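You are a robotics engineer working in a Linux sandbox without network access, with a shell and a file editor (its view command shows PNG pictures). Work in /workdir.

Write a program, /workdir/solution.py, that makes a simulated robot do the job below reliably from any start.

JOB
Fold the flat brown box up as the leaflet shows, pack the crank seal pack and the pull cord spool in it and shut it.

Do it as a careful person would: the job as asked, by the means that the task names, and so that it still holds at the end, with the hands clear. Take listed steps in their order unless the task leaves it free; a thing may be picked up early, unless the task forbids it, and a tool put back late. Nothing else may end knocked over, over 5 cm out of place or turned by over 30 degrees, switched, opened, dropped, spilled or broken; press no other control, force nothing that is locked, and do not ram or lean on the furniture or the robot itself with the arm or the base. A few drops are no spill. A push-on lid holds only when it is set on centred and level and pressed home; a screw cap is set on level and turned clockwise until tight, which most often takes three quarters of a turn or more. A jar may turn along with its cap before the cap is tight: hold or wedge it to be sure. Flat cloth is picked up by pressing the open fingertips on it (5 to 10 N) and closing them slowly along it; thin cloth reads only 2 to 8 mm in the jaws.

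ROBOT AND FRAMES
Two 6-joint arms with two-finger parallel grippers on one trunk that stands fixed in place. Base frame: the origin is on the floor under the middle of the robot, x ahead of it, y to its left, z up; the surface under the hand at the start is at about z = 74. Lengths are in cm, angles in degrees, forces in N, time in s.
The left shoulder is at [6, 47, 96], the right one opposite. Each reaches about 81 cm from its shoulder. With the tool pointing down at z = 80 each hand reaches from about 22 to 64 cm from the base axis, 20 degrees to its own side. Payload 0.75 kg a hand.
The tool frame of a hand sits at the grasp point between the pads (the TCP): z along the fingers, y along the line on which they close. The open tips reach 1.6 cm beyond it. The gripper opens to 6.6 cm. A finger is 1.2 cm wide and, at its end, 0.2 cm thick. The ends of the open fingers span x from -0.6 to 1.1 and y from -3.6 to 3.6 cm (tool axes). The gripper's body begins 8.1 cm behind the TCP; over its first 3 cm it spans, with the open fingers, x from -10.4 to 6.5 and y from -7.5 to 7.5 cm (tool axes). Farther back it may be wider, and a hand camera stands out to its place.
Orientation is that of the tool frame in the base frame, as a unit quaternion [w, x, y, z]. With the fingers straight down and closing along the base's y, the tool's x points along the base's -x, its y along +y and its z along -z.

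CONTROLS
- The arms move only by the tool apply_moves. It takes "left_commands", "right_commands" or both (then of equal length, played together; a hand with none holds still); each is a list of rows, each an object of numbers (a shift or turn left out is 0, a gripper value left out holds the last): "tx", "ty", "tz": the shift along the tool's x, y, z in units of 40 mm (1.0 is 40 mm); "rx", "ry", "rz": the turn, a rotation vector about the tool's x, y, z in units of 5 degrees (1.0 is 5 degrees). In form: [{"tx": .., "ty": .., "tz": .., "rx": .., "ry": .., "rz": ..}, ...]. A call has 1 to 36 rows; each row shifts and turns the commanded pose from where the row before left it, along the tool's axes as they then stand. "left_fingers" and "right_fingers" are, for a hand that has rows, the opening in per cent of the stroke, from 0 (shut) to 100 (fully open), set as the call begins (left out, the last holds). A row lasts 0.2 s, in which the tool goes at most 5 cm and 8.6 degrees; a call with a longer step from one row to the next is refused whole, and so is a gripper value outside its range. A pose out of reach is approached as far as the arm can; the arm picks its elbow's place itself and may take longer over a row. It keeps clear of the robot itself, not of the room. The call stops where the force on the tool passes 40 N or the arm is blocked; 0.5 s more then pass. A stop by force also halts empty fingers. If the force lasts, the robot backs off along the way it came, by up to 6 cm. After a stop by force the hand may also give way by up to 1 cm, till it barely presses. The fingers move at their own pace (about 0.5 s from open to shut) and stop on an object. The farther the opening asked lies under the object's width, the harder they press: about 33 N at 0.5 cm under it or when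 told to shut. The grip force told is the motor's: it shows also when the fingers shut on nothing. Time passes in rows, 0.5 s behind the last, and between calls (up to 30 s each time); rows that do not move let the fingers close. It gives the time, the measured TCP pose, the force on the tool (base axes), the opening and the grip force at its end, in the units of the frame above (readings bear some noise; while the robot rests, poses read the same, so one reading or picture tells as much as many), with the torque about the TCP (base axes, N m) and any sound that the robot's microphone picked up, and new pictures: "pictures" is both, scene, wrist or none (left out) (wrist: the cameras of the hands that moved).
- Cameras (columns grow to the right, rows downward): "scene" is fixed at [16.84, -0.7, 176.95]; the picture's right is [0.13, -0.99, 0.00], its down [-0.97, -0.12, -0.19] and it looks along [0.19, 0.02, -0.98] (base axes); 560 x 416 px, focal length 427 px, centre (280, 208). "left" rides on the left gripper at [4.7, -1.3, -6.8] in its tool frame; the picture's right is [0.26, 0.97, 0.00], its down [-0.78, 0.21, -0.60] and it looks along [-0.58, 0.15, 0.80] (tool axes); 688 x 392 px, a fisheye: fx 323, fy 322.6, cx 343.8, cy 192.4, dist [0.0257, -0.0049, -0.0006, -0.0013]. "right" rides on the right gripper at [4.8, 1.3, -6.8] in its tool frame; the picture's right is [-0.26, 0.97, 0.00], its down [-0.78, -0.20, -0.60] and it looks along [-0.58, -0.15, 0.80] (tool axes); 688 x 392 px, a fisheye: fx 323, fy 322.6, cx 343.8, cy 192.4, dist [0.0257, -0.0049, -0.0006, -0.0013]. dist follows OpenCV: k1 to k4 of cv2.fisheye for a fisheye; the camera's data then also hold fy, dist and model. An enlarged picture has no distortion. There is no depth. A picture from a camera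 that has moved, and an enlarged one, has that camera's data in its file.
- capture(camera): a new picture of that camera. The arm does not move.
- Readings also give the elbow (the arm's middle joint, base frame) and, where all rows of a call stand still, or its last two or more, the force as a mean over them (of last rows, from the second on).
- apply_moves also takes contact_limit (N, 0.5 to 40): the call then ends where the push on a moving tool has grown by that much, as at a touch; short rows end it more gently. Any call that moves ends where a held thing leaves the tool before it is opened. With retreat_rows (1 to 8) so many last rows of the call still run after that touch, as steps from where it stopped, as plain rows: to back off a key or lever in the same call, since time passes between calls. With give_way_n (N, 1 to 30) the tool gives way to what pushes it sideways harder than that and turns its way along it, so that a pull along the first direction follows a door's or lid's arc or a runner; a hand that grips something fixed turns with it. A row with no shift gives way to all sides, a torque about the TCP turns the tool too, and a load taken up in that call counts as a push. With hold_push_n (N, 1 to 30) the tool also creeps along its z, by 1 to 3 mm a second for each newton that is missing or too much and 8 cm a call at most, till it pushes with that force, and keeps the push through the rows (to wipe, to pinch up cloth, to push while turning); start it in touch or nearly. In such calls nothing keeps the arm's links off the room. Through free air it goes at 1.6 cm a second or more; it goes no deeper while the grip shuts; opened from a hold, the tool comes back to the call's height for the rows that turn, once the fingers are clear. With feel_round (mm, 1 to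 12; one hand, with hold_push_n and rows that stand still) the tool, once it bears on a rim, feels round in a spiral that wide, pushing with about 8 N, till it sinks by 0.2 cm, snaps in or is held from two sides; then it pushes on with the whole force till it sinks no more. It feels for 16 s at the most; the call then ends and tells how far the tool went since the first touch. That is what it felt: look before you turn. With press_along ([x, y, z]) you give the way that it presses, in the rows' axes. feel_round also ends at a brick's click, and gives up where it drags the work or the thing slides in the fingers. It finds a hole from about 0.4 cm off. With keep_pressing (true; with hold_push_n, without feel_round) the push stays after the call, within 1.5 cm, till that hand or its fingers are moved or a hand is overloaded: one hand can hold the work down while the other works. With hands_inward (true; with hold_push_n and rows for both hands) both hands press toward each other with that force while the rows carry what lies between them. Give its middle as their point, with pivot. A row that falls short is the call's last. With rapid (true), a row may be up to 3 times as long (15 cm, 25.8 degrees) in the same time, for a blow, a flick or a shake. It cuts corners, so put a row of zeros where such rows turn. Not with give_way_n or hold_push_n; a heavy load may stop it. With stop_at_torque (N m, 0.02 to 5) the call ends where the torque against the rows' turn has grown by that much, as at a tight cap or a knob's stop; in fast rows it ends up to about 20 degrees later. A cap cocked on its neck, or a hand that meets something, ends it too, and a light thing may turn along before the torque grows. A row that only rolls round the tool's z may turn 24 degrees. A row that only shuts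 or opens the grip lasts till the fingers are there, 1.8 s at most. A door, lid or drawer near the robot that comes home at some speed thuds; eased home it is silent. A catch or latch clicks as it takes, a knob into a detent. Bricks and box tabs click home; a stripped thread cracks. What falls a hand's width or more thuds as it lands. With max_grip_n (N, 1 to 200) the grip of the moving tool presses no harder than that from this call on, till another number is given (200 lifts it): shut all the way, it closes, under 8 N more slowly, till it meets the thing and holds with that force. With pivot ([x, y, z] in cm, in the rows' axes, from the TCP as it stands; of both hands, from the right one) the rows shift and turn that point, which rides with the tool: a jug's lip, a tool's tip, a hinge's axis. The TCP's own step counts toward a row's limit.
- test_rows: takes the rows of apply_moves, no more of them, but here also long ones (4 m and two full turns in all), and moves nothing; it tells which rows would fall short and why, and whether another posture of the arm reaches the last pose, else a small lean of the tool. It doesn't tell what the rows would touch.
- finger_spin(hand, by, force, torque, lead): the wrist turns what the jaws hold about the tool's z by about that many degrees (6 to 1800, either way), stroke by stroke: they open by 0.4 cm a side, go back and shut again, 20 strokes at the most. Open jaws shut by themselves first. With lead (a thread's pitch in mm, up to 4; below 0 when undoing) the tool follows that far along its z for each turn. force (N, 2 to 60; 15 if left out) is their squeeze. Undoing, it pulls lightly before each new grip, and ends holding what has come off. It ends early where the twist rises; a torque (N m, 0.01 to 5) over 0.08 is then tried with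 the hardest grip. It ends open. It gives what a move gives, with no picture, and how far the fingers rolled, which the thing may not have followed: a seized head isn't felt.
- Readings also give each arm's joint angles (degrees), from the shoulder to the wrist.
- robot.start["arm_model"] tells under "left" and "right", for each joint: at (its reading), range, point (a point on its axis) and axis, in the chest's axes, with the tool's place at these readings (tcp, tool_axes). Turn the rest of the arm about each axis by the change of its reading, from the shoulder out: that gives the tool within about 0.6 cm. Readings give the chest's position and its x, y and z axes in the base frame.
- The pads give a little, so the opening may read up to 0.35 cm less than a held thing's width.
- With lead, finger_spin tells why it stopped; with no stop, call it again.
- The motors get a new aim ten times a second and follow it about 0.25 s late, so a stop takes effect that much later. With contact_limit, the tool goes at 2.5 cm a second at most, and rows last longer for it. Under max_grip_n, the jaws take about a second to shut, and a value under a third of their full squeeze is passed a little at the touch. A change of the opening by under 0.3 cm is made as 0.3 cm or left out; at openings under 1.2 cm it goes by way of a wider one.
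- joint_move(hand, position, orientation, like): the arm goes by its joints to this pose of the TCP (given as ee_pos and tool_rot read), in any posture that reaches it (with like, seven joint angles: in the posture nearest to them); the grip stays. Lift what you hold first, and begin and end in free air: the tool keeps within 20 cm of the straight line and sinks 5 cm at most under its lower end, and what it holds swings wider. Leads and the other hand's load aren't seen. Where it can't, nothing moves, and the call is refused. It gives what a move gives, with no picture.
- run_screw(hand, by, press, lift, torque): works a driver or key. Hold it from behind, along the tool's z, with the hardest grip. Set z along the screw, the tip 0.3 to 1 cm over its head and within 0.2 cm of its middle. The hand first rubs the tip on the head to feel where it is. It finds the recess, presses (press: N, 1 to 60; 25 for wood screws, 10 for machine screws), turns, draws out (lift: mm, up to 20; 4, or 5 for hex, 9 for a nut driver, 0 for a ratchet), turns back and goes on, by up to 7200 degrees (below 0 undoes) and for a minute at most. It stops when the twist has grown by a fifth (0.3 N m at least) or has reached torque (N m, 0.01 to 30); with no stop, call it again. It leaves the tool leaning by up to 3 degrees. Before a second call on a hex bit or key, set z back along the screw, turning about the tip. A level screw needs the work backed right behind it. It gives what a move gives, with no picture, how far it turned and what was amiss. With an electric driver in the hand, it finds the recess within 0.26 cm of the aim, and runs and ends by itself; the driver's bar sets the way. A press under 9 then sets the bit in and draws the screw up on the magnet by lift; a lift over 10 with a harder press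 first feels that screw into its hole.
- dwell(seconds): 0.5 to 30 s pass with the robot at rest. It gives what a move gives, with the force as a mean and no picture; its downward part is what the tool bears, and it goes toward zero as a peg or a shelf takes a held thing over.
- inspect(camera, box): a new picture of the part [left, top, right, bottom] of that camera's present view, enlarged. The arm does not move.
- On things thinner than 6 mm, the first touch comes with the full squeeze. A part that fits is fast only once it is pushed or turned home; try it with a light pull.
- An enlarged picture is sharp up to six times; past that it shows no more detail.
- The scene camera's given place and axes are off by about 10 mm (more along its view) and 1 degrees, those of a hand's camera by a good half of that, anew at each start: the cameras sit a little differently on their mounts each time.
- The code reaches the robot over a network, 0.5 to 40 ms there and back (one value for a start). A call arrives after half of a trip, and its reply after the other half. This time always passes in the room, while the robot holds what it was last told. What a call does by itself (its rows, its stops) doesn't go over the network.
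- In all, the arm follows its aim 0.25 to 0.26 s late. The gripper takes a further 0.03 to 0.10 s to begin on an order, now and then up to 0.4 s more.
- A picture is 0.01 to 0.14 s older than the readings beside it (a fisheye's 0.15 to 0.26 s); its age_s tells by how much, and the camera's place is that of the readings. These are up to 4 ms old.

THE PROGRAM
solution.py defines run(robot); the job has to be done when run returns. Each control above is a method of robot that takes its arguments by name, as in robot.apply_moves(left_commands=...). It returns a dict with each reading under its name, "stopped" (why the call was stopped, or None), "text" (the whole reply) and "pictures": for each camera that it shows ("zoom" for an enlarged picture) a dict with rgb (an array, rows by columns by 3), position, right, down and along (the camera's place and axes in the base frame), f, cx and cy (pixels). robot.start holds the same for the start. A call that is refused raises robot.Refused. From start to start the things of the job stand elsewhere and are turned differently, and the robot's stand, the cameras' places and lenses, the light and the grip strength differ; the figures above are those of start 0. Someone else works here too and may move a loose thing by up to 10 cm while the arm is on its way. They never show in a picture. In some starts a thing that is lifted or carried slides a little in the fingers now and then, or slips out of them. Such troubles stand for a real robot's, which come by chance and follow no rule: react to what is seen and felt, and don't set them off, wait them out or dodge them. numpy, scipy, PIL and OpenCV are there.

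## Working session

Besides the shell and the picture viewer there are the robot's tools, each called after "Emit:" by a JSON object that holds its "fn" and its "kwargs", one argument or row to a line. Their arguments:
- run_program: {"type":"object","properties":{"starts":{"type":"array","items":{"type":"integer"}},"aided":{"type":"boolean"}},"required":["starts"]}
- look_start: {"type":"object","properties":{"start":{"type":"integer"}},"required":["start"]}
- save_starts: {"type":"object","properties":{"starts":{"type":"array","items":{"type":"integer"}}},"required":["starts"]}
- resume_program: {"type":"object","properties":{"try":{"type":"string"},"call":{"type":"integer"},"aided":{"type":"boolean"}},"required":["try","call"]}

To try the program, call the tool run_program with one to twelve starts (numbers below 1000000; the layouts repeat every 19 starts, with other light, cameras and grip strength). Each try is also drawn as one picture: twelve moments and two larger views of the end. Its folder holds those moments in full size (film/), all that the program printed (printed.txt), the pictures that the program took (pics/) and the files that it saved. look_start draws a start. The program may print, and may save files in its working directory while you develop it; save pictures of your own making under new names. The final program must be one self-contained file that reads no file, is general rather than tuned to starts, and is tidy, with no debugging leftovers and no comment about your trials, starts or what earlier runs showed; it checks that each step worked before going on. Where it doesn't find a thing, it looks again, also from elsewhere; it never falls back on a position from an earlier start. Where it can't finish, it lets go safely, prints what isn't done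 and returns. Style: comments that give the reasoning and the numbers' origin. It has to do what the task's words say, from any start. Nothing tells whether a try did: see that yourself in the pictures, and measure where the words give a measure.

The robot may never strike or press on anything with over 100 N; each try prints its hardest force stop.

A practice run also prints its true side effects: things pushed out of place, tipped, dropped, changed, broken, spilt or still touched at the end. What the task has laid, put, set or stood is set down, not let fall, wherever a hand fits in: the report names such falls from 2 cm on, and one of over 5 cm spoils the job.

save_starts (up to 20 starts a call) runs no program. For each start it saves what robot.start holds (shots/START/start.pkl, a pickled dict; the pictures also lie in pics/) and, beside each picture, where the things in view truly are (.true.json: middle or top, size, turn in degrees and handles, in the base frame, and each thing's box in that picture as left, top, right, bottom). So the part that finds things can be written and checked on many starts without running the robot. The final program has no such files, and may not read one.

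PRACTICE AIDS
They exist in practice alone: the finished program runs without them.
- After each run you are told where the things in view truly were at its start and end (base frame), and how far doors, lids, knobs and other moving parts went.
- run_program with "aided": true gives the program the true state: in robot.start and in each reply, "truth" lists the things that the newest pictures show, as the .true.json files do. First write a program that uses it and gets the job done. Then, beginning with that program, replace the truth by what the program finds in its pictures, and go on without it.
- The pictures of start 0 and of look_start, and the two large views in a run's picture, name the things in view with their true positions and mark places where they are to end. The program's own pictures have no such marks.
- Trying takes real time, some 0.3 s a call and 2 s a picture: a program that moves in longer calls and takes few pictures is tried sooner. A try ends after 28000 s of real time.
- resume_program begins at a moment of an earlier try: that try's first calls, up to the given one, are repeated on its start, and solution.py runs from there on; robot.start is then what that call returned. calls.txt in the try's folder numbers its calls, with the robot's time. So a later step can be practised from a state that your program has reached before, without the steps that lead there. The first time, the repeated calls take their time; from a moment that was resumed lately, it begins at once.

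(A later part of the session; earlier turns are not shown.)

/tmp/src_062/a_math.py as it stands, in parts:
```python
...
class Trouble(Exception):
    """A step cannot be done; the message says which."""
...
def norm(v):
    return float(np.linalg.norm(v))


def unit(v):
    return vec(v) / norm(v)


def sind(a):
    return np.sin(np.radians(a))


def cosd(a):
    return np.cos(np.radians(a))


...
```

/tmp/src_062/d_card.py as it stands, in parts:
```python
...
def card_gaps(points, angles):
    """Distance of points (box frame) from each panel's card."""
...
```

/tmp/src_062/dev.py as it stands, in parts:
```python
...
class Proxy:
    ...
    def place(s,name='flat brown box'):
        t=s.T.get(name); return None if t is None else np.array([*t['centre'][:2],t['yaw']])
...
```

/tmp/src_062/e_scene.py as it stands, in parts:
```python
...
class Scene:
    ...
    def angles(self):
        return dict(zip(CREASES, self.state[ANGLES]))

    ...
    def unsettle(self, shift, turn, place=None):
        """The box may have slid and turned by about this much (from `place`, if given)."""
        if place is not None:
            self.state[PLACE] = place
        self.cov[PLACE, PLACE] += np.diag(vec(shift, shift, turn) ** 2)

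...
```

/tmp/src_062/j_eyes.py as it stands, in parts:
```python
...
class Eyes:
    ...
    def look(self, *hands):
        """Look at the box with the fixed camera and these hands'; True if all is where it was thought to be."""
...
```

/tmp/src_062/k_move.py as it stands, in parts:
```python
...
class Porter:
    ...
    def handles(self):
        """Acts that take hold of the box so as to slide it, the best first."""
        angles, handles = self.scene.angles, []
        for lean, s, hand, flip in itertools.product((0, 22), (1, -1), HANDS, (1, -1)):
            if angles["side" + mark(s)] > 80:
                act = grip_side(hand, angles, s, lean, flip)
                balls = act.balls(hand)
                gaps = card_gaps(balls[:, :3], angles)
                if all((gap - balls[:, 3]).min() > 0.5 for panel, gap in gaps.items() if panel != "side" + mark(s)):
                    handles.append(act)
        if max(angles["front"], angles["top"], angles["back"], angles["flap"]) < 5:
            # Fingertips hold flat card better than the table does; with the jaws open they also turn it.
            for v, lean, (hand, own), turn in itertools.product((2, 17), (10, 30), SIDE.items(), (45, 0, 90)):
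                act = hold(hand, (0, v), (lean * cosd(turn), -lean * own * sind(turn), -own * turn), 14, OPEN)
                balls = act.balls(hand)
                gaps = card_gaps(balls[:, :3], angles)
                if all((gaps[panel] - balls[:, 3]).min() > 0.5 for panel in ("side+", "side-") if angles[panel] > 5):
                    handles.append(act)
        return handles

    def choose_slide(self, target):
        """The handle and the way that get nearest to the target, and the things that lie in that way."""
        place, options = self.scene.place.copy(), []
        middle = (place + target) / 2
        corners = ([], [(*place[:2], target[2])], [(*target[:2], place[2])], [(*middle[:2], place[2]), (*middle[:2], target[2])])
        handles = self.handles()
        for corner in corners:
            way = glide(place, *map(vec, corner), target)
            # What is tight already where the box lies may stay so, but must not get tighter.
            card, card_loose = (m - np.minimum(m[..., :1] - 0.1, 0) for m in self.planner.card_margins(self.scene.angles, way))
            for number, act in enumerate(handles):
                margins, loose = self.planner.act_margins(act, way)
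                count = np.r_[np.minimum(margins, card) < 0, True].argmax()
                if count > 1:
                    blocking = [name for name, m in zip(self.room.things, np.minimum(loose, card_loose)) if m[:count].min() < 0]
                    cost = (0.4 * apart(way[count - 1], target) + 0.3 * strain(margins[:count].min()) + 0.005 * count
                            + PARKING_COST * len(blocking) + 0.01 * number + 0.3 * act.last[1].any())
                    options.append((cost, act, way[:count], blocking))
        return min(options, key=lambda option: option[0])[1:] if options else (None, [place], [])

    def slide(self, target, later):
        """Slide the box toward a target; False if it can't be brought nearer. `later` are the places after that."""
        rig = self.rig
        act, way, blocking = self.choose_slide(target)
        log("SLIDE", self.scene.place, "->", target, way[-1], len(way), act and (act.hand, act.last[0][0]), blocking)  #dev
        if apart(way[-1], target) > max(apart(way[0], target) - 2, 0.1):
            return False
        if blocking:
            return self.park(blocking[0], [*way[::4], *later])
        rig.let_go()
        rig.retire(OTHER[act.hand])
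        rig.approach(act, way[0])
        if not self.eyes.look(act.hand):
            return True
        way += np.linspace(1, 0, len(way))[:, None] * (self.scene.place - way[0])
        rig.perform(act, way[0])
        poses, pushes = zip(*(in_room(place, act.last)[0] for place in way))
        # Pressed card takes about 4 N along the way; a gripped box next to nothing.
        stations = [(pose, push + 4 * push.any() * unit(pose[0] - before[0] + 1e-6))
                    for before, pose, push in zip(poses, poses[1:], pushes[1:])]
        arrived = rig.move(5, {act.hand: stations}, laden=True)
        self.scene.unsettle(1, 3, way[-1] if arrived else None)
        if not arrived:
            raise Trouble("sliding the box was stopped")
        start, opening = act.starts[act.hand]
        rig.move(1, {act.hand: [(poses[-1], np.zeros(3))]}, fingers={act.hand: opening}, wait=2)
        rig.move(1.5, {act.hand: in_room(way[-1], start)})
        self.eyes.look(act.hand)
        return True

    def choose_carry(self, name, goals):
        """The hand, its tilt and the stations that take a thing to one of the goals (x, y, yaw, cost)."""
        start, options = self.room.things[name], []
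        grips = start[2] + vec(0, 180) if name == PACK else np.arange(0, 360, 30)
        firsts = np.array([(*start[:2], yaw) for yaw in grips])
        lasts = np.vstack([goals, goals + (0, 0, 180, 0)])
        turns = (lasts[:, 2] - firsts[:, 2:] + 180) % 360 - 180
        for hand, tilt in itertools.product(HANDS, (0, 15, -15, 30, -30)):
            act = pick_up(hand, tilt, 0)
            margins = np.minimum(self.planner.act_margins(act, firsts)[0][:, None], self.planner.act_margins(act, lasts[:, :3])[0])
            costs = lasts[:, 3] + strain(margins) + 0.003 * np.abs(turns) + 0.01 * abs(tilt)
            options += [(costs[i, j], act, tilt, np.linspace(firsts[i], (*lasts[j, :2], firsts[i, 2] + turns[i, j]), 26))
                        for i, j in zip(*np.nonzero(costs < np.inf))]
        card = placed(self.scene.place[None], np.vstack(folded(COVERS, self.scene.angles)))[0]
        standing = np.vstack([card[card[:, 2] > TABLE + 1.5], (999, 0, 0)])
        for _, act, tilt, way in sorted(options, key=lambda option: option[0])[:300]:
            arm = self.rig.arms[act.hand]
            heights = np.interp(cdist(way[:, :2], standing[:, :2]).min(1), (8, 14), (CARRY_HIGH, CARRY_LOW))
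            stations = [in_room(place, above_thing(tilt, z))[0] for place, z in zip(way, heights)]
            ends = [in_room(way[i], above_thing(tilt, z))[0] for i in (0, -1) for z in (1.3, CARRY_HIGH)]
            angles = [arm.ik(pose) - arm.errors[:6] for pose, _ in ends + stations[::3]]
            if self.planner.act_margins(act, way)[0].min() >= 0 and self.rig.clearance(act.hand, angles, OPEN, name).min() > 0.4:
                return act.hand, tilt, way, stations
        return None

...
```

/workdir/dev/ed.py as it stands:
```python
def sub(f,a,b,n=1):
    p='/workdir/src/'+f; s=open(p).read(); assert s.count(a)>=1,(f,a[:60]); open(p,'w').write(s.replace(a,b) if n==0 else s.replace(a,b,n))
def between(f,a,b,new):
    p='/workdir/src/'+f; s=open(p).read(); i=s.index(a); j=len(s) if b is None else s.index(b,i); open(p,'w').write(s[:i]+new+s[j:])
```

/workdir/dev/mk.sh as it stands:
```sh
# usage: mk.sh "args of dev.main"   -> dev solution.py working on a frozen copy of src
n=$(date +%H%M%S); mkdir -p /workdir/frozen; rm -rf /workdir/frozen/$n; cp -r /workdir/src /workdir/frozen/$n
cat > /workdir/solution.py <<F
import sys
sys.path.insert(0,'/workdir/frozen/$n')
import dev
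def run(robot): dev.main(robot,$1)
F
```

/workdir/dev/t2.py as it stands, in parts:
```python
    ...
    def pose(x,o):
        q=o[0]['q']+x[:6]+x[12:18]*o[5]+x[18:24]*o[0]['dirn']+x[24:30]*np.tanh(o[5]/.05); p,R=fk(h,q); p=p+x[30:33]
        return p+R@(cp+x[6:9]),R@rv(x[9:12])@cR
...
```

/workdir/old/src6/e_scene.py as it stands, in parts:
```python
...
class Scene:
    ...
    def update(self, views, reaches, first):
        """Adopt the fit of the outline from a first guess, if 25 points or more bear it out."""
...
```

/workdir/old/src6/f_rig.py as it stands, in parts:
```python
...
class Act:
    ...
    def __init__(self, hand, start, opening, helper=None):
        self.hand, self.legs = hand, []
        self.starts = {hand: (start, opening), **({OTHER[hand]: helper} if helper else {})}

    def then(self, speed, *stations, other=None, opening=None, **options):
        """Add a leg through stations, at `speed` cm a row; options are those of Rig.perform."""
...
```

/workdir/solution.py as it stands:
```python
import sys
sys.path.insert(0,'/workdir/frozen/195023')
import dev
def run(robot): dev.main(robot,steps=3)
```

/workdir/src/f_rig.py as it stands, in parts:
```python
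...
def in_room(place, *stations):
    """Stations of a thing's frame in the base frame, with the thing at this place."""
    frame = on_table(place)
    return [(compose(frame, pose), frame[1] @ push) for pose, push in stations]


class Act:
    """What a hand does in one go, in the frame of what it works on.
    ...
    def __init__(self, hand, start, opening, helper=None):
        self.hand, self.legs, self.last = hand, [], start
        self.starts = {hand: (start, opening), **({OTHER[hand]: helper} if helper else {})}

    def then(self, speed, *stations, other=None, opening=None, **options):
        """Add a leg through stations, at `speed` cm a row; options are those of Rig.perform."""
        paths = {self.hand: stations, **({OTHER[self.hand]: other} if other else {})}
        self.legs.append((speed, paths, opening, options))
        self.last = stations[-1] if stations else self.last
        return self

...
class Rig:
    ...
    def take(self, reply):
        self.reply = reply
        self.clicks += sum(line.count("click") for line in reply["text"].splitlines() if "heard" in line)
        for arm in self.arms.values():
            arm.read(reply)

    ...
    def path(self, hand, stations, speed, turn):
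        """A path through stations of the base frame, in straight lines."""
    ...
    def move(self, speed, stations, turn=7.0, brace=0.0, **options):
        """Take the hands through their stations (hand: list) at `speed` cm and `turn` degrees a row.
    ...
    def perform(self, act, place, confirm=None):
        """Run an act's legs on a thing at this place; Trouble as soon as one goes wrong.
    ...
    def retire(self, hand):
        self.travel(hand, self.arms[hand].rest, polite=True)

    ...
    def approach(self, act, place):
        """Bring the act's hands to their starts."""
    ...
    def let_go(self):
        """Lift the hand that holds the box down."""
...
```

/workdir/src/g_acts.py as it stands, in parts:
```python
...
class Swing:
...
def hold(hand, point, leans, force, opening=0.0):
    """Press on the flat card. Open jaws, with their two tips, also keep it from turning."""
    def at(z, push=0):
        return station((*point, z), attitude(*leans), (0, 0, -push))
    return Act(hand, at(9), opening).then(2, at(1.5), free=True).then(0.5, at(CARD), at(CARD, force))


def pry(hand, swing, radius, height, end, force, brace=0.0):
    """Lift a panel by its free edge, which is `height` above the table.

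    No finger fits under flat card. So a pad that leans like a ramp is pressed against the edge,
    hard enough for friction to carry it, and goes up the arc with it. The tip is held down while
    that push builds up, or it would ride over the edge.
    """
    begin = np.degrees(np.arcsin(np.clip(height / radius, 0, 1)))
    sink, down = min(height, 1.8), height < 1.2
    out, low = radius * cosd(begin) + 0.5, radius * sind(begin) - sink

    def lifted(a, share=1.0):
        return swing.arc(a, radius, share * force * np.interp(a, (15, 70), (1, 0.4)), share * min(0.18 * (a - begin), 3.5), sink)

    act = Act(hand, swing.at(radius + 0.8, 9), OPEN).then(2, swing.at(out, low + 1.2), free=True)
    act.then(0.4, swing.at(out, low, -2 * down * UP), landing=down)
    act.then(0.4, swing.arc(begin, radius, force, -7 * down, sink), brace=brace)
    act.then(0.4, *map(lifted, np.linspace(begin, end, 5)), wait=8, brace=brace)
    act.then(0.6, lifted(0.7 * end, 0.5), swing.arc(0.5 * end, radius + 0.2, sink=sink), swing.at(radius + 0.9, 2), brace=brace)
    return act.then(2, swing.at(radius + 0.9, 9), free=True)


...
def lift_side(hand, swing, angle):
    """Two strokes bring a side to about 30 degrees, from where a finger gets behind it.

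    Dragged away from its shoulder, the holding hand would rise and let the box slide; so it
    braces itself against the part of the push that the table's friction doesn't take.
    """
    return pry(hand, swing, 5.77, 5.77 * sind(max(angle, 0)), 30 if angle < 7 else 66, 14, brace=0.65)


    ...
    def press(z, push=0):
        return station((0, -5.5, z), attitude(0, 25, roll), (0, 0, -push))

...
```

```bash
cd /workdir && cat dev/dry.py; cat src/j_eyes.py
```

```text
"""dry run: perfect arms, no pictures.  dry.py [-v] [-p seed] layouts..."""
import sys,builtins,os,pickle,traceback
sys.path[:0]=['/workdir/src','/workdir/dev']
import dev,lay,l_job
from l_job import *
L=pickle.load(open('/workdir/dev/layouts0.pkl','rb'))
L[14]['table']=outline_planes(vec((18,-40),(75,-40),(75,60),(18,60)))
args=sys.argv[1:]; V='-v' in args; args=[a for a in args if a!='-v']
class RB:
    class Refused(Exception): pass
    def __init__(s,i): s.start=lay.start(i); s.n=0; s.t=0; s.k={}
    def apply_moves(s,**k):
        s.n+=1; s.k=k; s.t+=.5+.2*len(k.get('left_commands') or k['right_commands']); return {'time_s':s.t,'text':'','stopped':None}
def take(self,reply):
    self.reply=reply
    for h,a in self.arms.items():
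        a.q=a.goal.copy(); a.read_pose=a.fk(a.q)
        if h+'_fingers' in self.robot.k: a.opening=self.robot.k[h+'_fingers']*.066
Rig.take=take; Arm.learn_lag=lambda *a:None
real=Rig.perform
def perform(self,act,place,confirm=None):
    a=copy.copy(act); a.legs=[(s,p,o,{k:v for k,v in op.items() if k!='grip'}) for s,p,o,op in act.legs]; real(self,a,place,lambda e:None)
    if any(op.get('max_grip_n')==13 for *_,op in act.legs): self.clicks+=2
Rig.perform=perform
def views(self,*c): self.robot.t+=.5; self.robot.pics+=len(c); return list(c)
RB.pics=0; Rig.views=views
def recognise(self,views,r=None):
    self.scene.cov=np.diag(np.minimum(np.diag(self.scene.cov),.01 if len(views)<2 or not '-m' in FL else 4)); return True
Eyes.recognise=recognise; Eyes.spot=lambda self,name,views: self.room.things[name]
FL=[a for a in args if a=='-m']; args=[a for a in args if a!='-m']
def tracer(rig,paths):
    n=len(next(iter(paths.values()))); w=[99,99,99]
    for i in range(0,n,2):
        B={h:arm_balls(a,paths[h][i][0] if h in paths else a.goal,a.opening) for h,a in rig.arms.items()}
        w[0]=min(w[0],ball_gaps(B['left'],B['right']).min())
        for h in paths:
            b=B[h]; w[1]=min(w[1],(rig.room.fixed_gaps(b[:,:3])-b[:,3]).min()); w[2]=min(w[2],(b[:,2]-b[:,3])[b[:,3]>0].min()-TABLE)
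    if w[0]<.7 or w[1]<.1 or w[2]<.5: out.append('  TIGHT %s hands %.1f fixed %.1f table %.1f %s'%(job.todo[0].name if job.todo else '',*w,list(paths)))
builtins.trace=tracer
def log(*a):
    if a[0] in('SLIDE','CARRY','TROUBLE') or V: out.append('  '+' '.join(map(str,a))[:200])
builtins.log=log; builtins.checkpoint=lambda j: V and out.append('STEP '+j.todo[0].name)
for a in args:
    i,*seed=map(int,a.split(':')); l=copy.deepcopy(L[i]); out=[]; t=time.process_time()
    job=Job(RB(i)); r=job.room; r.table,r.leaflet,r.things=l['table'],l['leaflet'],l['things']; job.scene.state[PLACE]=l['place']
    if seed:
        rng=np.random.default_rng(seed[0]*100+i)
        for _ in range(999):
            P=l['place']+np.r_[rng.uniform(-7,7,2),rng.uniform(-15,15)]; T={n:p+np.r_[rng.uniform(-7,7,2),rng.uniform(-60,60)] for n,p in l['things'].items()}; r.things=T
            m,lo=job.planner.card_margins(job.scene.angles,P[None])
            if m[0]>0 and lo.min()>-.5 and all(outside_by(r.table,p)<-5 and r.leaflet_gaps(vec(*p[:2],74))>6 and p[0]>24 for p in T.values()) and apart(*T.values(),1e9)>9: break
        job.scene.state[PLACE]=P
    print('==',a,job.scene.place,list(r.things.values()))
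    Eyes.survey=lambda self: self.rig.clear_away()
    try: job.begin(); job.work(); job.rig.clear_away()
    except Exception as e: out.append('FAIL '+(repr(e) if isinstance(e,Trouble) else traceback.format_exc()))
    print('\n'.join(out)); print('   left',len(job.todo),'calls',job.rig.robot.n,'t %.0f pics %d cpu %.0f'%(job.rig.robot.t,job.rig.robot.pics,time.process_time()-t),flush=True)
from i_plan import *  #dev


# ---------------------------------------------------------------- looking

# Points to look at when searching the table; each picture takes in some 25 cm round its point.
SEARCH_POINTS = ((36, 10), (34, -18), (50, -15), (34, 32), (48, 12), (34, -38))


class Eyes:
    """Keeps track of the box and the two things, and looks from elsewhere when they don't show."""

    def __init__(self, rig):
        self.rig, self.scene, self.room = rig, rig.scene, rig.room
        self.first = dict(rig.latest)

    def tour(self, *points):
        """Views of the table: by the fixed camera with the hands aside, then by the hands' cameras."""
        self.rig.clear_away()
        yield self.rig.views("scene")
        for x, y in (*points, *SEARCH_POINTS):
            hand = "left" if y > 8 else "right"
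            self.rig.retire(OTHER[hand])
            if self.go_to_view((hand, q) for q in self.rig.viewpoints(hand, vec(x, y, TABLE), 32)):
                yield self.rig.views("scene", hand)

    def go_to_view(self, options):
        """Take the first of some viewpoints (hand, motor angles) to which there is a way; returns its hand."""
        for hand, q in itertools.islice(options, 4):
            with contextlib.suppress(Trouble):
                self.rig.travel(hand, q)
                return hand

    def survey(self):
        """Find everything, and measure the arms' errors on the flat blank."""
        rig, room, shots = self.rig, self.room, []
        unmounted = [hand for hand in HANDS if not self.scene.learn_mount(self.first[hand])]
        room.leaflet = find_leaflet(rig.shots([self.first["scene"]]))
        for views in self.tour():
            shots += rig.shots(views)
            room.table, place = find_table(shots), find_blank(shots)
            if room.table and place is not None:
                self.scene.state[PLACE] = place
                if self.recognise(views, WIDE_REACHES):
                    break
        else:
            raise Trouble("the flat box is nowhere to be seen")
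        seen = views + [view for hand in HANDS for view in self.calibrate(hand, hand in unmounted)]
        rig.clear_away()
        seen += rig.views("scene")
        room.table = find_table(rig.shots(seen))
        leaflet = find_leaflet(rig.shots(seen[-1:]))
        room.leaflet = room.leaflet if leaflet is None else leaflet
        for name in CORNERS:
            self.find(name, seen[-1])

    def calibrate(self, hand, unmounted):
        """Five pictures of the blank, each from where it tells most, bring a hand's error under 2 mm."""
        self.rig.retire(OTHER[hand])
        targets = placed(self.scene.place[None], vec((0, -12, 0), (0, 3, 0), (0, 20, 0)))[0]
        options, good = self.promises([hand], targets), []
        for _ in range(8):
            known = np.linalg.inv(self.scene.cov)
            options.sort(key=lambda option: -np.linalg.slogdet(known + option[1])[1])
            if self.go_to_view(where for where, _ in options):
                views = self.rig.views(hand)
                unmounted = unmounted and not self.scene.learn_mount(views[0])
                good += views * self.recognise(views, WIDE_REACHES)
            options = options[1:]
            if len(good) == 5:
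                break
        if len(good) < 3:
            raise Trouble(f"the {hand} hand's camera does not make out the box")
        return good

    def promises(self, hands, targets):
        """Viewpoints (hand, motor angles) on these targets, each with the information that it should give."""
        found, state = [], self.scene.state
        for hand, target in itertools.product(hands, targets):
            for q in self.rig.viewpoints(hand, target):
                view = copy.copy(self.first[hand])
                view.q, picture = q, view.picture
                outline = silhouette(picture, view.box_pose(state), self.scene.angles)
                # Only what stands out against the table counts, and not what the black fingers hide.
                behind = picture.on_plane(outline[2], TABLE, view.world_pose(state))
                clear = ((outside_by(self.room.table, behind) < 0) & (self.room.leaflet_gaps(behind) > 0)
                         & (picture.sample(picture.light, outline[2]) > 110))
                found.append(((hand, q), self.scene.evidence(view, state, [part[clear] for part in outline], 0.5)[0]))
        return found

    def recognise(self, views, reaches=REACHES):
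        """Bring the box's place and creases up to date; False if these pictures don't show it."""
        scene, known = self.scene, self.scene.cov.copy()
        arms = {hand: arm_balls(arm, arm.q, arm.opening) for hand, arm in self.rig.arms.items()}
        backdrops = [self.room.backdrop(*shot, np.vstack([balls for hand, balls in arms.items() if hand != view.camera]))
                     for view, shot in zip(views, self.rig.shots(views))]
        # The box is sought as expected, then as moved by someone, at last with other creases too.
        for surprise in range(3):
            if surprise == 1:
                scene.unsettle(8, 25)
            if surprise == 2:
                scene.loosen(15, CREASES)
            state, cov, fitting = scene.fit(views, reaches, scene.search(views, backdrops, surprise > 0))
            misfit = scene.misfit(views, backdrops, state)
            dev_seen(self, views, state, cov, surprise, fitting, misfit)  #dev
            if fitting >= 25 and misfit < 20:
                scene.adopt(state)
                scene.cov = cov
                return True
        scene.cov = known
        return False

    def look(self, *hands):
        """Look at the box with the fixed camera and these hands'; True if all is where it was thought to be."""
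        before, things = self.scene.place.copy(), dict(self.room.things)
        self.scene.unsettle(0.35, 1)
        views = self.rig.views("scene", *hands)
        if not self.recognise(views):
            if not any(self.recognise(views) for views in self.tour(before[:2])):
                raise Trouble("the box cannot be made out")
            return False
        for name, old in things.items():
            new = self.spot(name, views[:1])
            # Things are moved by up to 10 cm; a likeness farther off is something else.
            if new is not None and apart(new, old, 10) > 1.5 and norm(new[:2] - old[:2]) < 12:
                self.room.things[name] = new
        if apart(self.scene.place, before) > 1.3:
            self.rig.let_go()
            return False
        return all(self.room.things[name] is old for name, old in things.items())

    def confirm(self, expected):
        """With the hands at work: Trouble if a crease is seen to be over 20 degrees short (crease: angle, spread)."""
        for crease, (angle, spread) in expected.items():
            self.scene.expect(crease, angle, spread)
        self.scene.unsettle(0.6, 1.5)
        self.recognise(self.rig.views("scene", *HANDS))
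        for crease, (angle, _) in expected.items():
            if self.scene.angles[crease] < angle - 20:
                raise Trouble(f"the {crease} has not gone where it should")

    def measure(self, creases, within):
        """Look at creases from up to three better viewpoints, till they are known to within so many degrees."""
        for _ in range(3):
            worst = max(creases, key=self.scene.doubt)
            if self.scene.doubt(worst) <= within:
                return
            self.rig.clear_away()
            target = placed(self.scene.place[None], panel_middle(self.scene.angles, worst)[None])[0]
            known, i = np.linalg.inv(self.scene.cov), INDEX[worst]
            options = sorted(self.promises(HANDS, target), key=lambda option: np.linalg.inv(known + option[1])[i, i])
            hand = self.go_to_view(where for where, _ in options)
            if hand:
                self.recognise(self.rig.views("scene", hand))

    def floor(self, place):
        """How far over the table a thing lies at this place: it may be on card."""
        p, R = on_table(self.scene.place)
        gaps = card_gaps((vec(*place[:2], TABLE + CARD)[None] - p) @ R, self.scene.angles)
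        return CARD if min(gaps.values()) < 0.2 else 0.0

    def spot(self, name, views):
        """Where these views show a thing, with its turn taken as near as can be to the last; or None."""
        old = self.room.things.get(name)
        found = find_thing(name, self.rig.shots(views), self.room.table, 0 if old is None else self.floor(old), old)
        dev_spotted(self, name, views, found)  #dev
        if found and found[1] > 0.45:
            place = found[0]
            if old is not None:
                place[2] = old[2] + (name == PACK) * ((place[2] - old[2] + 90) % 180 - 90)
            return place

    def find(self, name, *views):
        """Find a thing in these views, else all over the table."""
        points = [place[:2] for place in (self.room.things.get(name), self.scene.place) if place is not None]
        for attempt in itertools.chain([views] if views else [], self.tour(*points)):
            place = self.spot(name, attempt)
            if place is not None:
                self.room.things[name] = place
                return
        raise Trouble(f"the {name} is nowhere to be seen")
```

```bash
cd /workdir && python3 - <<'E'
import sys; sys.path.insert(0,'dev')
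from ed import *
sub('f_rig.py','''        self.hand, self.legs, self.last = hand, [], start
        self.starts = {hand: (start, opening), **({OTHER[hand]: helper} if helper else {})}
''','''        self.hand, self.legs = hand, []
        self.starts = {hand: (start, opening), **({OTHER[hand]: helper} if helper else {})}
        self.last = {hand: first for hand, (first, _) in self.starts.items()}
''')
sub('f_rig.py','''        self.last = stations[-1] if stations else self.last
''','''        self.last.update({hand: way[-1] for hand, way in paths.items() if way})
''')
sub('g_acts.py','''def pry(hand,''','''def together(first, second):
    """Two acts with like legs, one for each hand, as one."""
    act = Act(first.hand, *first.starts[first.hand], helper=second.starts[second.hand])
    for (speed, paths, _, options), (_, others, _, _) in zip(first.legs, second.legs):
        act.then(speed, *paths[first.hand], other=others[second.hand], **options)
    return act


def pry(hand,''')
sub('g_acts.py','''    Dragged away from its shoulder, the holding hand would rise and let the box slide; so it
    braces itself against the part of the push that the table's friction doesn't take.
    """
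    return pry(hand, swing, 5.77, 5.77 * sind(max(angle, 0)), 30 if angle < 7 else 66, 14, brace=0.65)''','''    The near side's edge is pushed away from the robot. Dragged that way, the holding hand would
    rise and let the box slide; so it braces itself against what the table's friction doesn't take.
    """
    flat, near = angle < 7, swing.outward[0] < 0
    return pry(hand, swing, 5.77, 5.77 * sind(max(angle, 0)), 30 if flat else 66, 14, brace=0.6 * (flat and near))''')
between('k_move.py','''        if max(angles["front"], angles["top"]''','''    def choose_slide''','''        if max(angles["front"], angles["top"], angles["back"], angles["flap"]) < 5:
            # A fingertip holds flat card better than the table does, but it takes two hands to turn it.
            pairs = [together(hold("left", (0, v), (lean, -25, 0), 11), hold("right", (0, v - 26), (lean, 25, 0), 11))
                     for lean in (0, 20) for v in (15, 23, 8)]
            singles = [hold(hand, (0, v), (lean * cosd(turn), -lean * own * sind(turn), -own * turn), 14, OPEN)
                       for v, lean, (hand, own), turn in itertools.product((2, 17), (10, 30), SIDE.items(), (45, 0, 90))]
            for act in pairs + singles:
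                balls = np.vstack([act.balls(hand) for hand in act.starts])
                gaps = card_gaps(balls[:, :3], angles)
                if all((gaps[panel] - balls[:, 3]).min() > 0.5 for panel in ("side+", "side-") if angles[panel] > 5):
                    handles.append(act)
        return handles

''')
sub('k_move.py','''                count = np.r_[np.minimum(margins, card) < 0, True].argmax()
''','''                pressing = act.last[act.hand][1].any()
                slipping = (pressing and len(act.starts) == 1) & (np.abs(way[:, 2] - place[2]) > 1)
                count = np.r_[(np.minimum(margins, card) < 0) | slipping, True].argmax()
''')
sub('k_move.py','0.3 * act.last[1].any())','0.3 * pressing)')
sub('k_move.py','act and (act.hand, act.last[0][0]), blocking)','act and [(h, l[0][0].round()) for h, l in act.last.items()], blocking)')
between('k_move.py','''        rig.let_go()
        rig.retire(OTHER[act.hand])
        rig.approach(act, way[0])''','''    def choose_carry''','''        rig.let_go()
        if len(act.starts) == 1:
            rig.retire(OTHER[act.hand])
        rig.approach(act, way[0])
        if not self.eyes.look(*act.starts):
            return True
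        way += np.linspace(1, 0, len(way))[:, None] * (self.scene.place - way[0])
        rig.perform(act, way[0])
        stations = {hand: self.dragged(hand, last, way) for hand, last in act.last.items()}
        arrived = rig.move(5, stations, laden=True)
        self.scene.unsettle(1, 3, way[-1] if arrived else None)
        if not arrived:
            raise Trouble("sliding the box was stopped")
        rig.move(1, {hand: [(path[-1][0], np.zeros(3))] for hand, path in stations.items()},
                 fingers={hand: opening for hand, (_, opening) in act.starts.items()}, wait=2)
        rig.move(1.5, {hand: in_room(way[-1], start) for hand, (start, _) in act.starts.items()})
        self.eyes.look(*act.starts)
        return True

    def dragged(self, hand, last, way):
        """The stations of a hand that has taken hold of the box, for its places along a way."""
        poses, force = [in_room(place, last)[0][0] for place in way], norm(last[1])
        # The joints' friction adds some 6 N to the reading; anything beyond that is real, and is taken off.
        down = force - np.clip(self.rig.arms[hand].force[2] - force - 6, 0, force)
        # The table's friction is about 0.28 of the press.
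        return [(pose, 0.28 * force * unit(pose[0] - before[0] + 1e-6) - down * UP) for before, pose in zip(poses, poses[1:])]

''')
E
(for g in "0 1 2 3 4" "5 6 7 8 9" "10 11 12 13 14" "15 16 17 18"; do python3 dev/dry.py $g > /tmp/dry_$(echo $g | cut -d' ' -f1).txt 2>&1 & done; wait); nproc; cat /tmp/dry_0.txt /tmp/dry_5.txt /tmp/dry_10.txt /tmp/dry_15.txt | grep -v CARRY | sed 's/array//g; s/  */ /g' | cut -c1-190
```

```text
2
== 0 [31.1 10.9 -3. ] [([ 32.3, -23.6, -144. ]), ([ 52.4, -24.4, -159. ])]
 SLIDE [31.1 10.9 -3. ] -> [ 38. 4. -30.] [ 38. 4. -30.] 20 [('left', ([ 0., 24., 2.])), ('right', ([ 0., -4., 2.]))] []
 SLIDE [ 38. 4. -30.] -> [39.5 6. 0. ] [39.5 6. 0. ] 16 [('left', ([-9., 2., 6.]))] []
 SLIDE [39.5 6. 0. ] -> [35. 0. 0.] [35. 0. 0.] 12 [('left', ([-9., 2., 6.]))] []
 left 0 calls 375 t 686 pics 128 cpu 35
== 1 [32. 11.5 2. ] [([ 30.2, -30.9, -1. ]), ([ 34.4, -18.1, -73. ])]
 SLIDE [32. 11.5 2. ] -> [42.5 -6. 0. ] [42.5 -6. 0. ] 31 [('left', ([ 0., 16., 2.])), ('right', ([ 0., -12., 2.]))] []
 SLIDE [42.5 -6. 0. ] -> [35. 0. -7.5] [35. 0. -7.5] 16 [('right', ([-9., -2., 6.]))] []
 left 0 calls 370 t 684 pics 123 cpu 52
== 2 [44.1 25.6 21. ] [([28.1, -4.4, 32. ]), ([52.5, -3.3, 89. ])]
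 SLIDE [44.1 25.6 21. ] -> [41. 10. 15.] [41. 10. 21.] 24 [('left', ([0., 2., 2.]))] []
 SLIDE [41. 10. 21.] -> [ 45.5 -12. 0. ] [ 45.5 -12. 0. ] 45 [('right', ([-9., -3., 6.]))] []
 SLIDE [ 45.5 -12. 0. ] -> [41. 0. 30.] [41. 0. 30.] 25 [('right', ([-9., -2., 6.]))] []
 SLIDE [41. 0. 30.] -> [44. -4. 7.5] [44. -4. 7.5] 14 [('right', ([-9., -2., 6.]))] []
 left 0 calls 398 t 757 pics 137 cpu 101
== 3 [30.8 4. 22. ] [([ 26.7, -27.8, 113. ]), ([ 47.9, -21.7, 159. ])]
 SLIDE [30.8 4. 22. ] -> [39.5 6. 22.5] [39.5 6. 22.5] 14 [('left', ([9., 2., 6.]))] []
 SLIDE [39.5 6. 22.5] -> [36.5 0. 0. ] [36.5 0. 0. ] 16 [('left', ([-9., 2., 6.]))] []
 left 0 calls 357 t 648 pics 114 cpu 31
== 4 [33. 7.2 9. ] [([ 44. , -25.8, 48. ]), ([ 31.3, -23.2, 32. ])]
 SLIDE [33. 7.2 9. ] -> [36.5 16. 22.5] [36.5 16. 22.5] 16 [('left', ([9., 2., 6.]))] []
 SLIDE [36.5 16. 22.5] -> [36.5 4. 7.5] [36.5 4. 7.5] 20 [('left', ([9., 2., 6.]))] []
 SLIDE [36.5 4. 7.5] -> [35. 0. -7.5] [35. 0. -7.5] 11 [('left', ([-9., 2., 6.]))] []
 left 0 calls 372 t 690 pics 122 cpu 27
== 5 [37.3 10.1 -1. ] [([ 42.9, -27.1, 149. ]), ([ 41.2, -16.9, -87. ])]
 SLIDE [37.3 10.1 -1. ] -> [ 38. 6. -30.] [ 38. 6. -30.] 17 [('left', ([9., 3., 6.]))] []
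 SLIDE [ 38. 6. -30.] -> [35. 8. -7.5] [35. 8. -7.5] 13 [('left', ([-9., 2., 6.]))] []
 SLIDE [35. 8. -7.5] -> [35. 0. -7.5] [35. 0. -7.5] 13 [('left', ([-9., 2., 6.]))] []
 left 0 calls 364 t 676 pics 118 cpu 35
== 6 [ 28.7 2.8 -16. ] [([ 52.1, -11.7, 59. ]), ([ 45.9, -24.3, 31. ])]
 SLIDE [ 28.7 2.8 -16. ] -> [39.5 4. 22.5] [39.5 4. 22.5] 26 [('left', ([ 0., 24., 2.])), ('right', ([ 0., -4., 2.]))] []
 SLIDE [39.5 4. 22.5] -> [33.5 0. 7.5] [33.5 0. 7.5] 14 [('left', ([-9., 2., 6.]))] []
 SLIDE [33.5 0. 7.5] -> [36.5 4. 7.5] [36.5 4. 7.5] 9 [('left', ([9., 2., 6.]))] []
 SLIDE [36.5 4. 7.5] -> [44. -6. 37.5] [44. -6. 37.5] 24 [('right', ([-9., -2., 6.]))] []
 SLIDE [44. -6. 37.5] -> [35. -4. -7.5] [35. -4. -7.5] 27 [('right', ([-9., -2., 6.]))] []
 left 0 calls 404 t 769 pics 142 cpu 66
== 7 [39.4 12.2 11. ] [([ 49.7, -25.6, -62. ]), ([ 38.9, -16.1, 154. ])]
 SLIDE [39.4 12.2 11. ] -> [35. 0. 7.5] [35. 0. 7.5] 20 [('left', ([9., 2., 6.]))] []
 SLIDE [35. 0. 7.5] -> [35. 0. -7.5] [35. 0. -7.5] 9 [('left', ([-9., 2., 6.]))] []
 left 0 calls 369 t 676 pics 121 cpu 52
== 8 [ 28.1 8.7 -37. ] [([ 34.2, -18.2, -53. ]), ([ 47.6, -17.6, 134. ])]
 SLIDE [ 28.1 8.7 -37. ] -> [41. 6. 15.] [41. 6. 15.] 33 [('left', ([ 0., 24., 2.])), ('right', ([ 0., -4., 2.]))] ['crank seal pack']
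 SLIDE [ 28.1 8.7 -37. ] -> [42.5 8. 0. ] [42.5 8. 0. ] 29 [('left', ([ 0., 24., 2.])), ('right', ([ 0., -4., 2.]))] []
 SLIDE [42.5 8. 0. ] -> [35. 16. 7.5] [35. 16. 7.5] 21 [('left', ([-9., 2., 6.]))] []
 SLIDE [35. 16. 7.5] -> [36.5 4. 0. ] [36.5 4. 0. ] 19 [('left', ([9., 2., 6.]))] []
 SLIDE [36.5 4. 0. ] -> [35. 0. -7.5] [35. 0. -7.5] 9 [('left', ([-9., 2., 6.]))] []
 left 0 calls 389 t 735 pics 133 cpu 54
== 9 [ 34. -1.9 -17. ] [([ 52. , -24.9, -6. ]), ([ 25.4, -29.8, -65. ])]
 SLIDE [ 34. -1.9 -17. ] -> [ 39.5 2. -22.5] [ 39.5 2. -22.5] 11 [('right', ([ 9., -2., 7.]))] []
 SLIDE [ 39.5 2. -22.5] -> [35. 0. -7.5] [35. 0. -7.5] 12 [('left', ([-9., 2., 6.]))] []
 left 0 calls 356 t 640 pics 114 cpu 31
== 10 [ 47.7 7.9 -23. ] [([ 43.1, -22.4, 102. ]), ([ 54.1, -19.8, 163. ])]
 SLIDE [ 47.7 7.9 -23. ] -> [ 41. 4. -37.5] [ 41. 4. -37.5] 15 [('left', ([-0., 16., 2.])), ('right', ([ -0., -12., 2.]))] []
 SLIDE [ 41. 4. -37.5] -> [ 39.5 6. -15. ] [ 39.5 6. -15. ] 13 [('left', ([-9., 2., 6.]))] []
 SLIDE [ 39.5 6. -15. ] -> [39.5 -4. 0. ] [39.5 -4. 0. ] 17 [('left', ([-9., 2., 6.]))] []
 left 0 calls 364 t 675 pics 120 cpu 30
== 11 [35. 1.1 30. ] [([ 30.7, -30.8, -128. ]), ([ 56.2, -28.8, -178. ])]
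 SLIDE [35. 1.1 30. ] -> [41. -4. 7.5] [41. -4. 7.5] 17 [('left', ([9., 3., 6.]))] []
 SLIDE [41. -4. 7.5] -> [35. 2. -7.5] [35. 2. -7.5] 16 [('left', ([-9., 2., 6.]))] []
 left 0 calls 356 t 642 pics 114 cpu 30
== 12 [38. 4.9 31. ] [([ 41., -20., -10.]), ([ 46.1, -29.5, -60. ])]
 SLIDE [38. 4.9 31. ] -> [38. 0. 0.] [38. 0. 0.] 18 [('left', ([-9., 2., 6.]))] []
 left 0 calls 358 t 654 pics 115 cpu 52
== 13 [42.2 2.8 15. ] [([ 49.2, -23.1, -154. ]), ([ 30.8, -18.2, -35. ])]
 SLIDE [42.2 2.8 15. ] -> [35. 16. 7.5] [35. 16. 7.5] 23 [('left', ([-9., 2., 6.]))] []
 SLIDE [35. 16. 7.5] -> [41. 6. 7.5] [41. 6. 7.5] 18 [('left', ([9., 2., 6.]))] []
 SLIDE [41. 6. 7.5] -> [39.5 -2. 0. ] [39.5 -2. 0. ] 14 [('left', ([-9., 2., 6.]))] []
 left 0 calls 376 t 701 pics 124 cpu 34
== 14 [26.8 15.3 3. ] [([ 44.5, -11.4, 90. ]), ([ 51. , 2.1, 105. ])]
 SLIDE [26.8 15.3 3. ] -> [32. 16. 7.5] [32. 16. 7.5] 9 [('left', ([0., 9., 2.])), ('right', ([ 0., -19., 2.]))] []
 SLIDE [32. 16. 7.5] -> [39.5 -6. 30. ] [39.5 -6. 30. ] 36 [('left', ([9., 2., 7.]))] ['pull cord spool']
 SLIDE [32. 16. 7.5] -> [39.5 8. 22.5] [39.5 8. 22.5] 19 [('left', ([9., 2., 6.]))] []
 SLIDE [39.5 8. 22.5] -> [36.5 0. 0. ] [36.5 0. 0. ] 18 [('left', ([-9., 2., 6.]))] []
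 SLIDE [36.5 0. 0. ] -> [44. -6. 30.] [44. -6. 30.] 21 [('right', ([-9., -2., 6.]))] []
 SLIDE [44. -6. 30.] -> [38. -6. -7.5] [38. -6. -7.5] 21 [('right', ([-9., -2., 6.]))] []
 left 0 calls 400 t 757 pics 140 cpu 71
== 15 [42.8 15.9 21. ] [([ 39.6, -17.5, -28. ]), ([ 53. , -13.1, 128. ])]
 SLIDE [42.8 15.9 21. ] -> [39.5 10. 22.5] [39.5 10. 21. ] 11 [('left', ([0., 2., 2.]))] []
 SLIDE [39.5 10. 21. ] -> [36.5 0. 0. ] [36.5 0. 0. ] 19 [('left', ([-9., 2., 6.]))] []
 left 0 calls 366 t 667 pics 119 cpu 49
== 16 [36.3 8.7 24. ] [([ 26.2, -19.9, 95. ]), ([ 31.7, -31.3, -26. ])]
 SLIDE [36.3 8.7 24. ] -> [36.5 18. 15. ] [36.5 18. 15. ] 15 [('left', ([9., 2., 6.]))] []
 SLIDE [36.5 18. 15. ] -> [36.5 6. 7.5] [36.5 6. 7.5] 19 [('left', ([9., 2., 6.]))] []
 SLIDE [36.5 6. 7.5] -> [35. 0. -7.5] [35. 0. -7.5] 13 [('left', ([-9., 2., 6.]))] []
 left 0 calls 376 t 701 pics 124 cpu 31
== 17 [37. 15.9 20. ] [([ 30.3, -18.8, 41. ]), ([ 44.1, -12.3, -17. ])]
 SLIDE [37. 15.9 20. ] -> [35. 12. 22.5] [35. 12. 22.5] 8 [('left', ([9., 2., 6.]))] []
 SLIDE [35. 12. 22.5] -> [36.5 14. 0. ] [36.5 14. 0. ] 13 [('left', ([9., 2., 6.]))] []
 SLIDE [36.5 14. 0. ] -> [38. 2. 7.5] [38. 2. 7.5] 19 [('left', ([-9., 2., 6.]))] []
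 SLIDE [38. 2. 7.5] -> [ 33.5 0. -15. ] [ 33.5 0. -15. ] 14 [('left', ([-9., 2., 6.]))] []
 left 0 calls 383 t 710 pics 128 cpu 31
== 18 [ 28.3 -0.2 -16. ] [([ 28.8, -37.7, 62. ]), ([ 48.5, -20.9, -107. ])]
 SLIDE [ 28.3 -0.2 -16. ] -> [41. 10. 0.] [41. 10. 0.] 26 [('left', ([9., 2., 6.]))] []
 SLIDE [41. 10. 0.] -> [35. 2. 0.] [35. 2. 0.] 16 [('left', ([9., 2., 6.]))] []
 SLIDE [35. 2. 0.] -> [35. 0. -7.5] [35. 0. -7.5] 6 [('left', ([-9., 2., 6.]))] []
 left 0 calls 368 t 677 pics 120 cpu 31
```

```bash
cd /workdir && sh dev/mk.sh ""; cat dev/sum.sh
```

```text
# usage: sum.sh NNN  -> short account of each start
for d in /workdir/runs/$1_start*; do echo "== $(basename $d) $(tail -1 $d/log.txt)"; grep -E "^(RESULT|TROUBLE|ASTRAY|PACKED|SLIDE|CARRY|Trace)|^SEEN.* s[12] " $d/log.txt | awk '/^RESULT/{printf "%s%s ", ($(NF-1)=="True"?"":"!"), $NF; next} /^SLIDE/{printf "S "; next} /^CARRY/{printf "C "; next} /^SEEN/{printf "<%s %s %s> ",$2,$4,$6; next} {printf "[%s] ", substr($0,1,110)}'; echo; done
```

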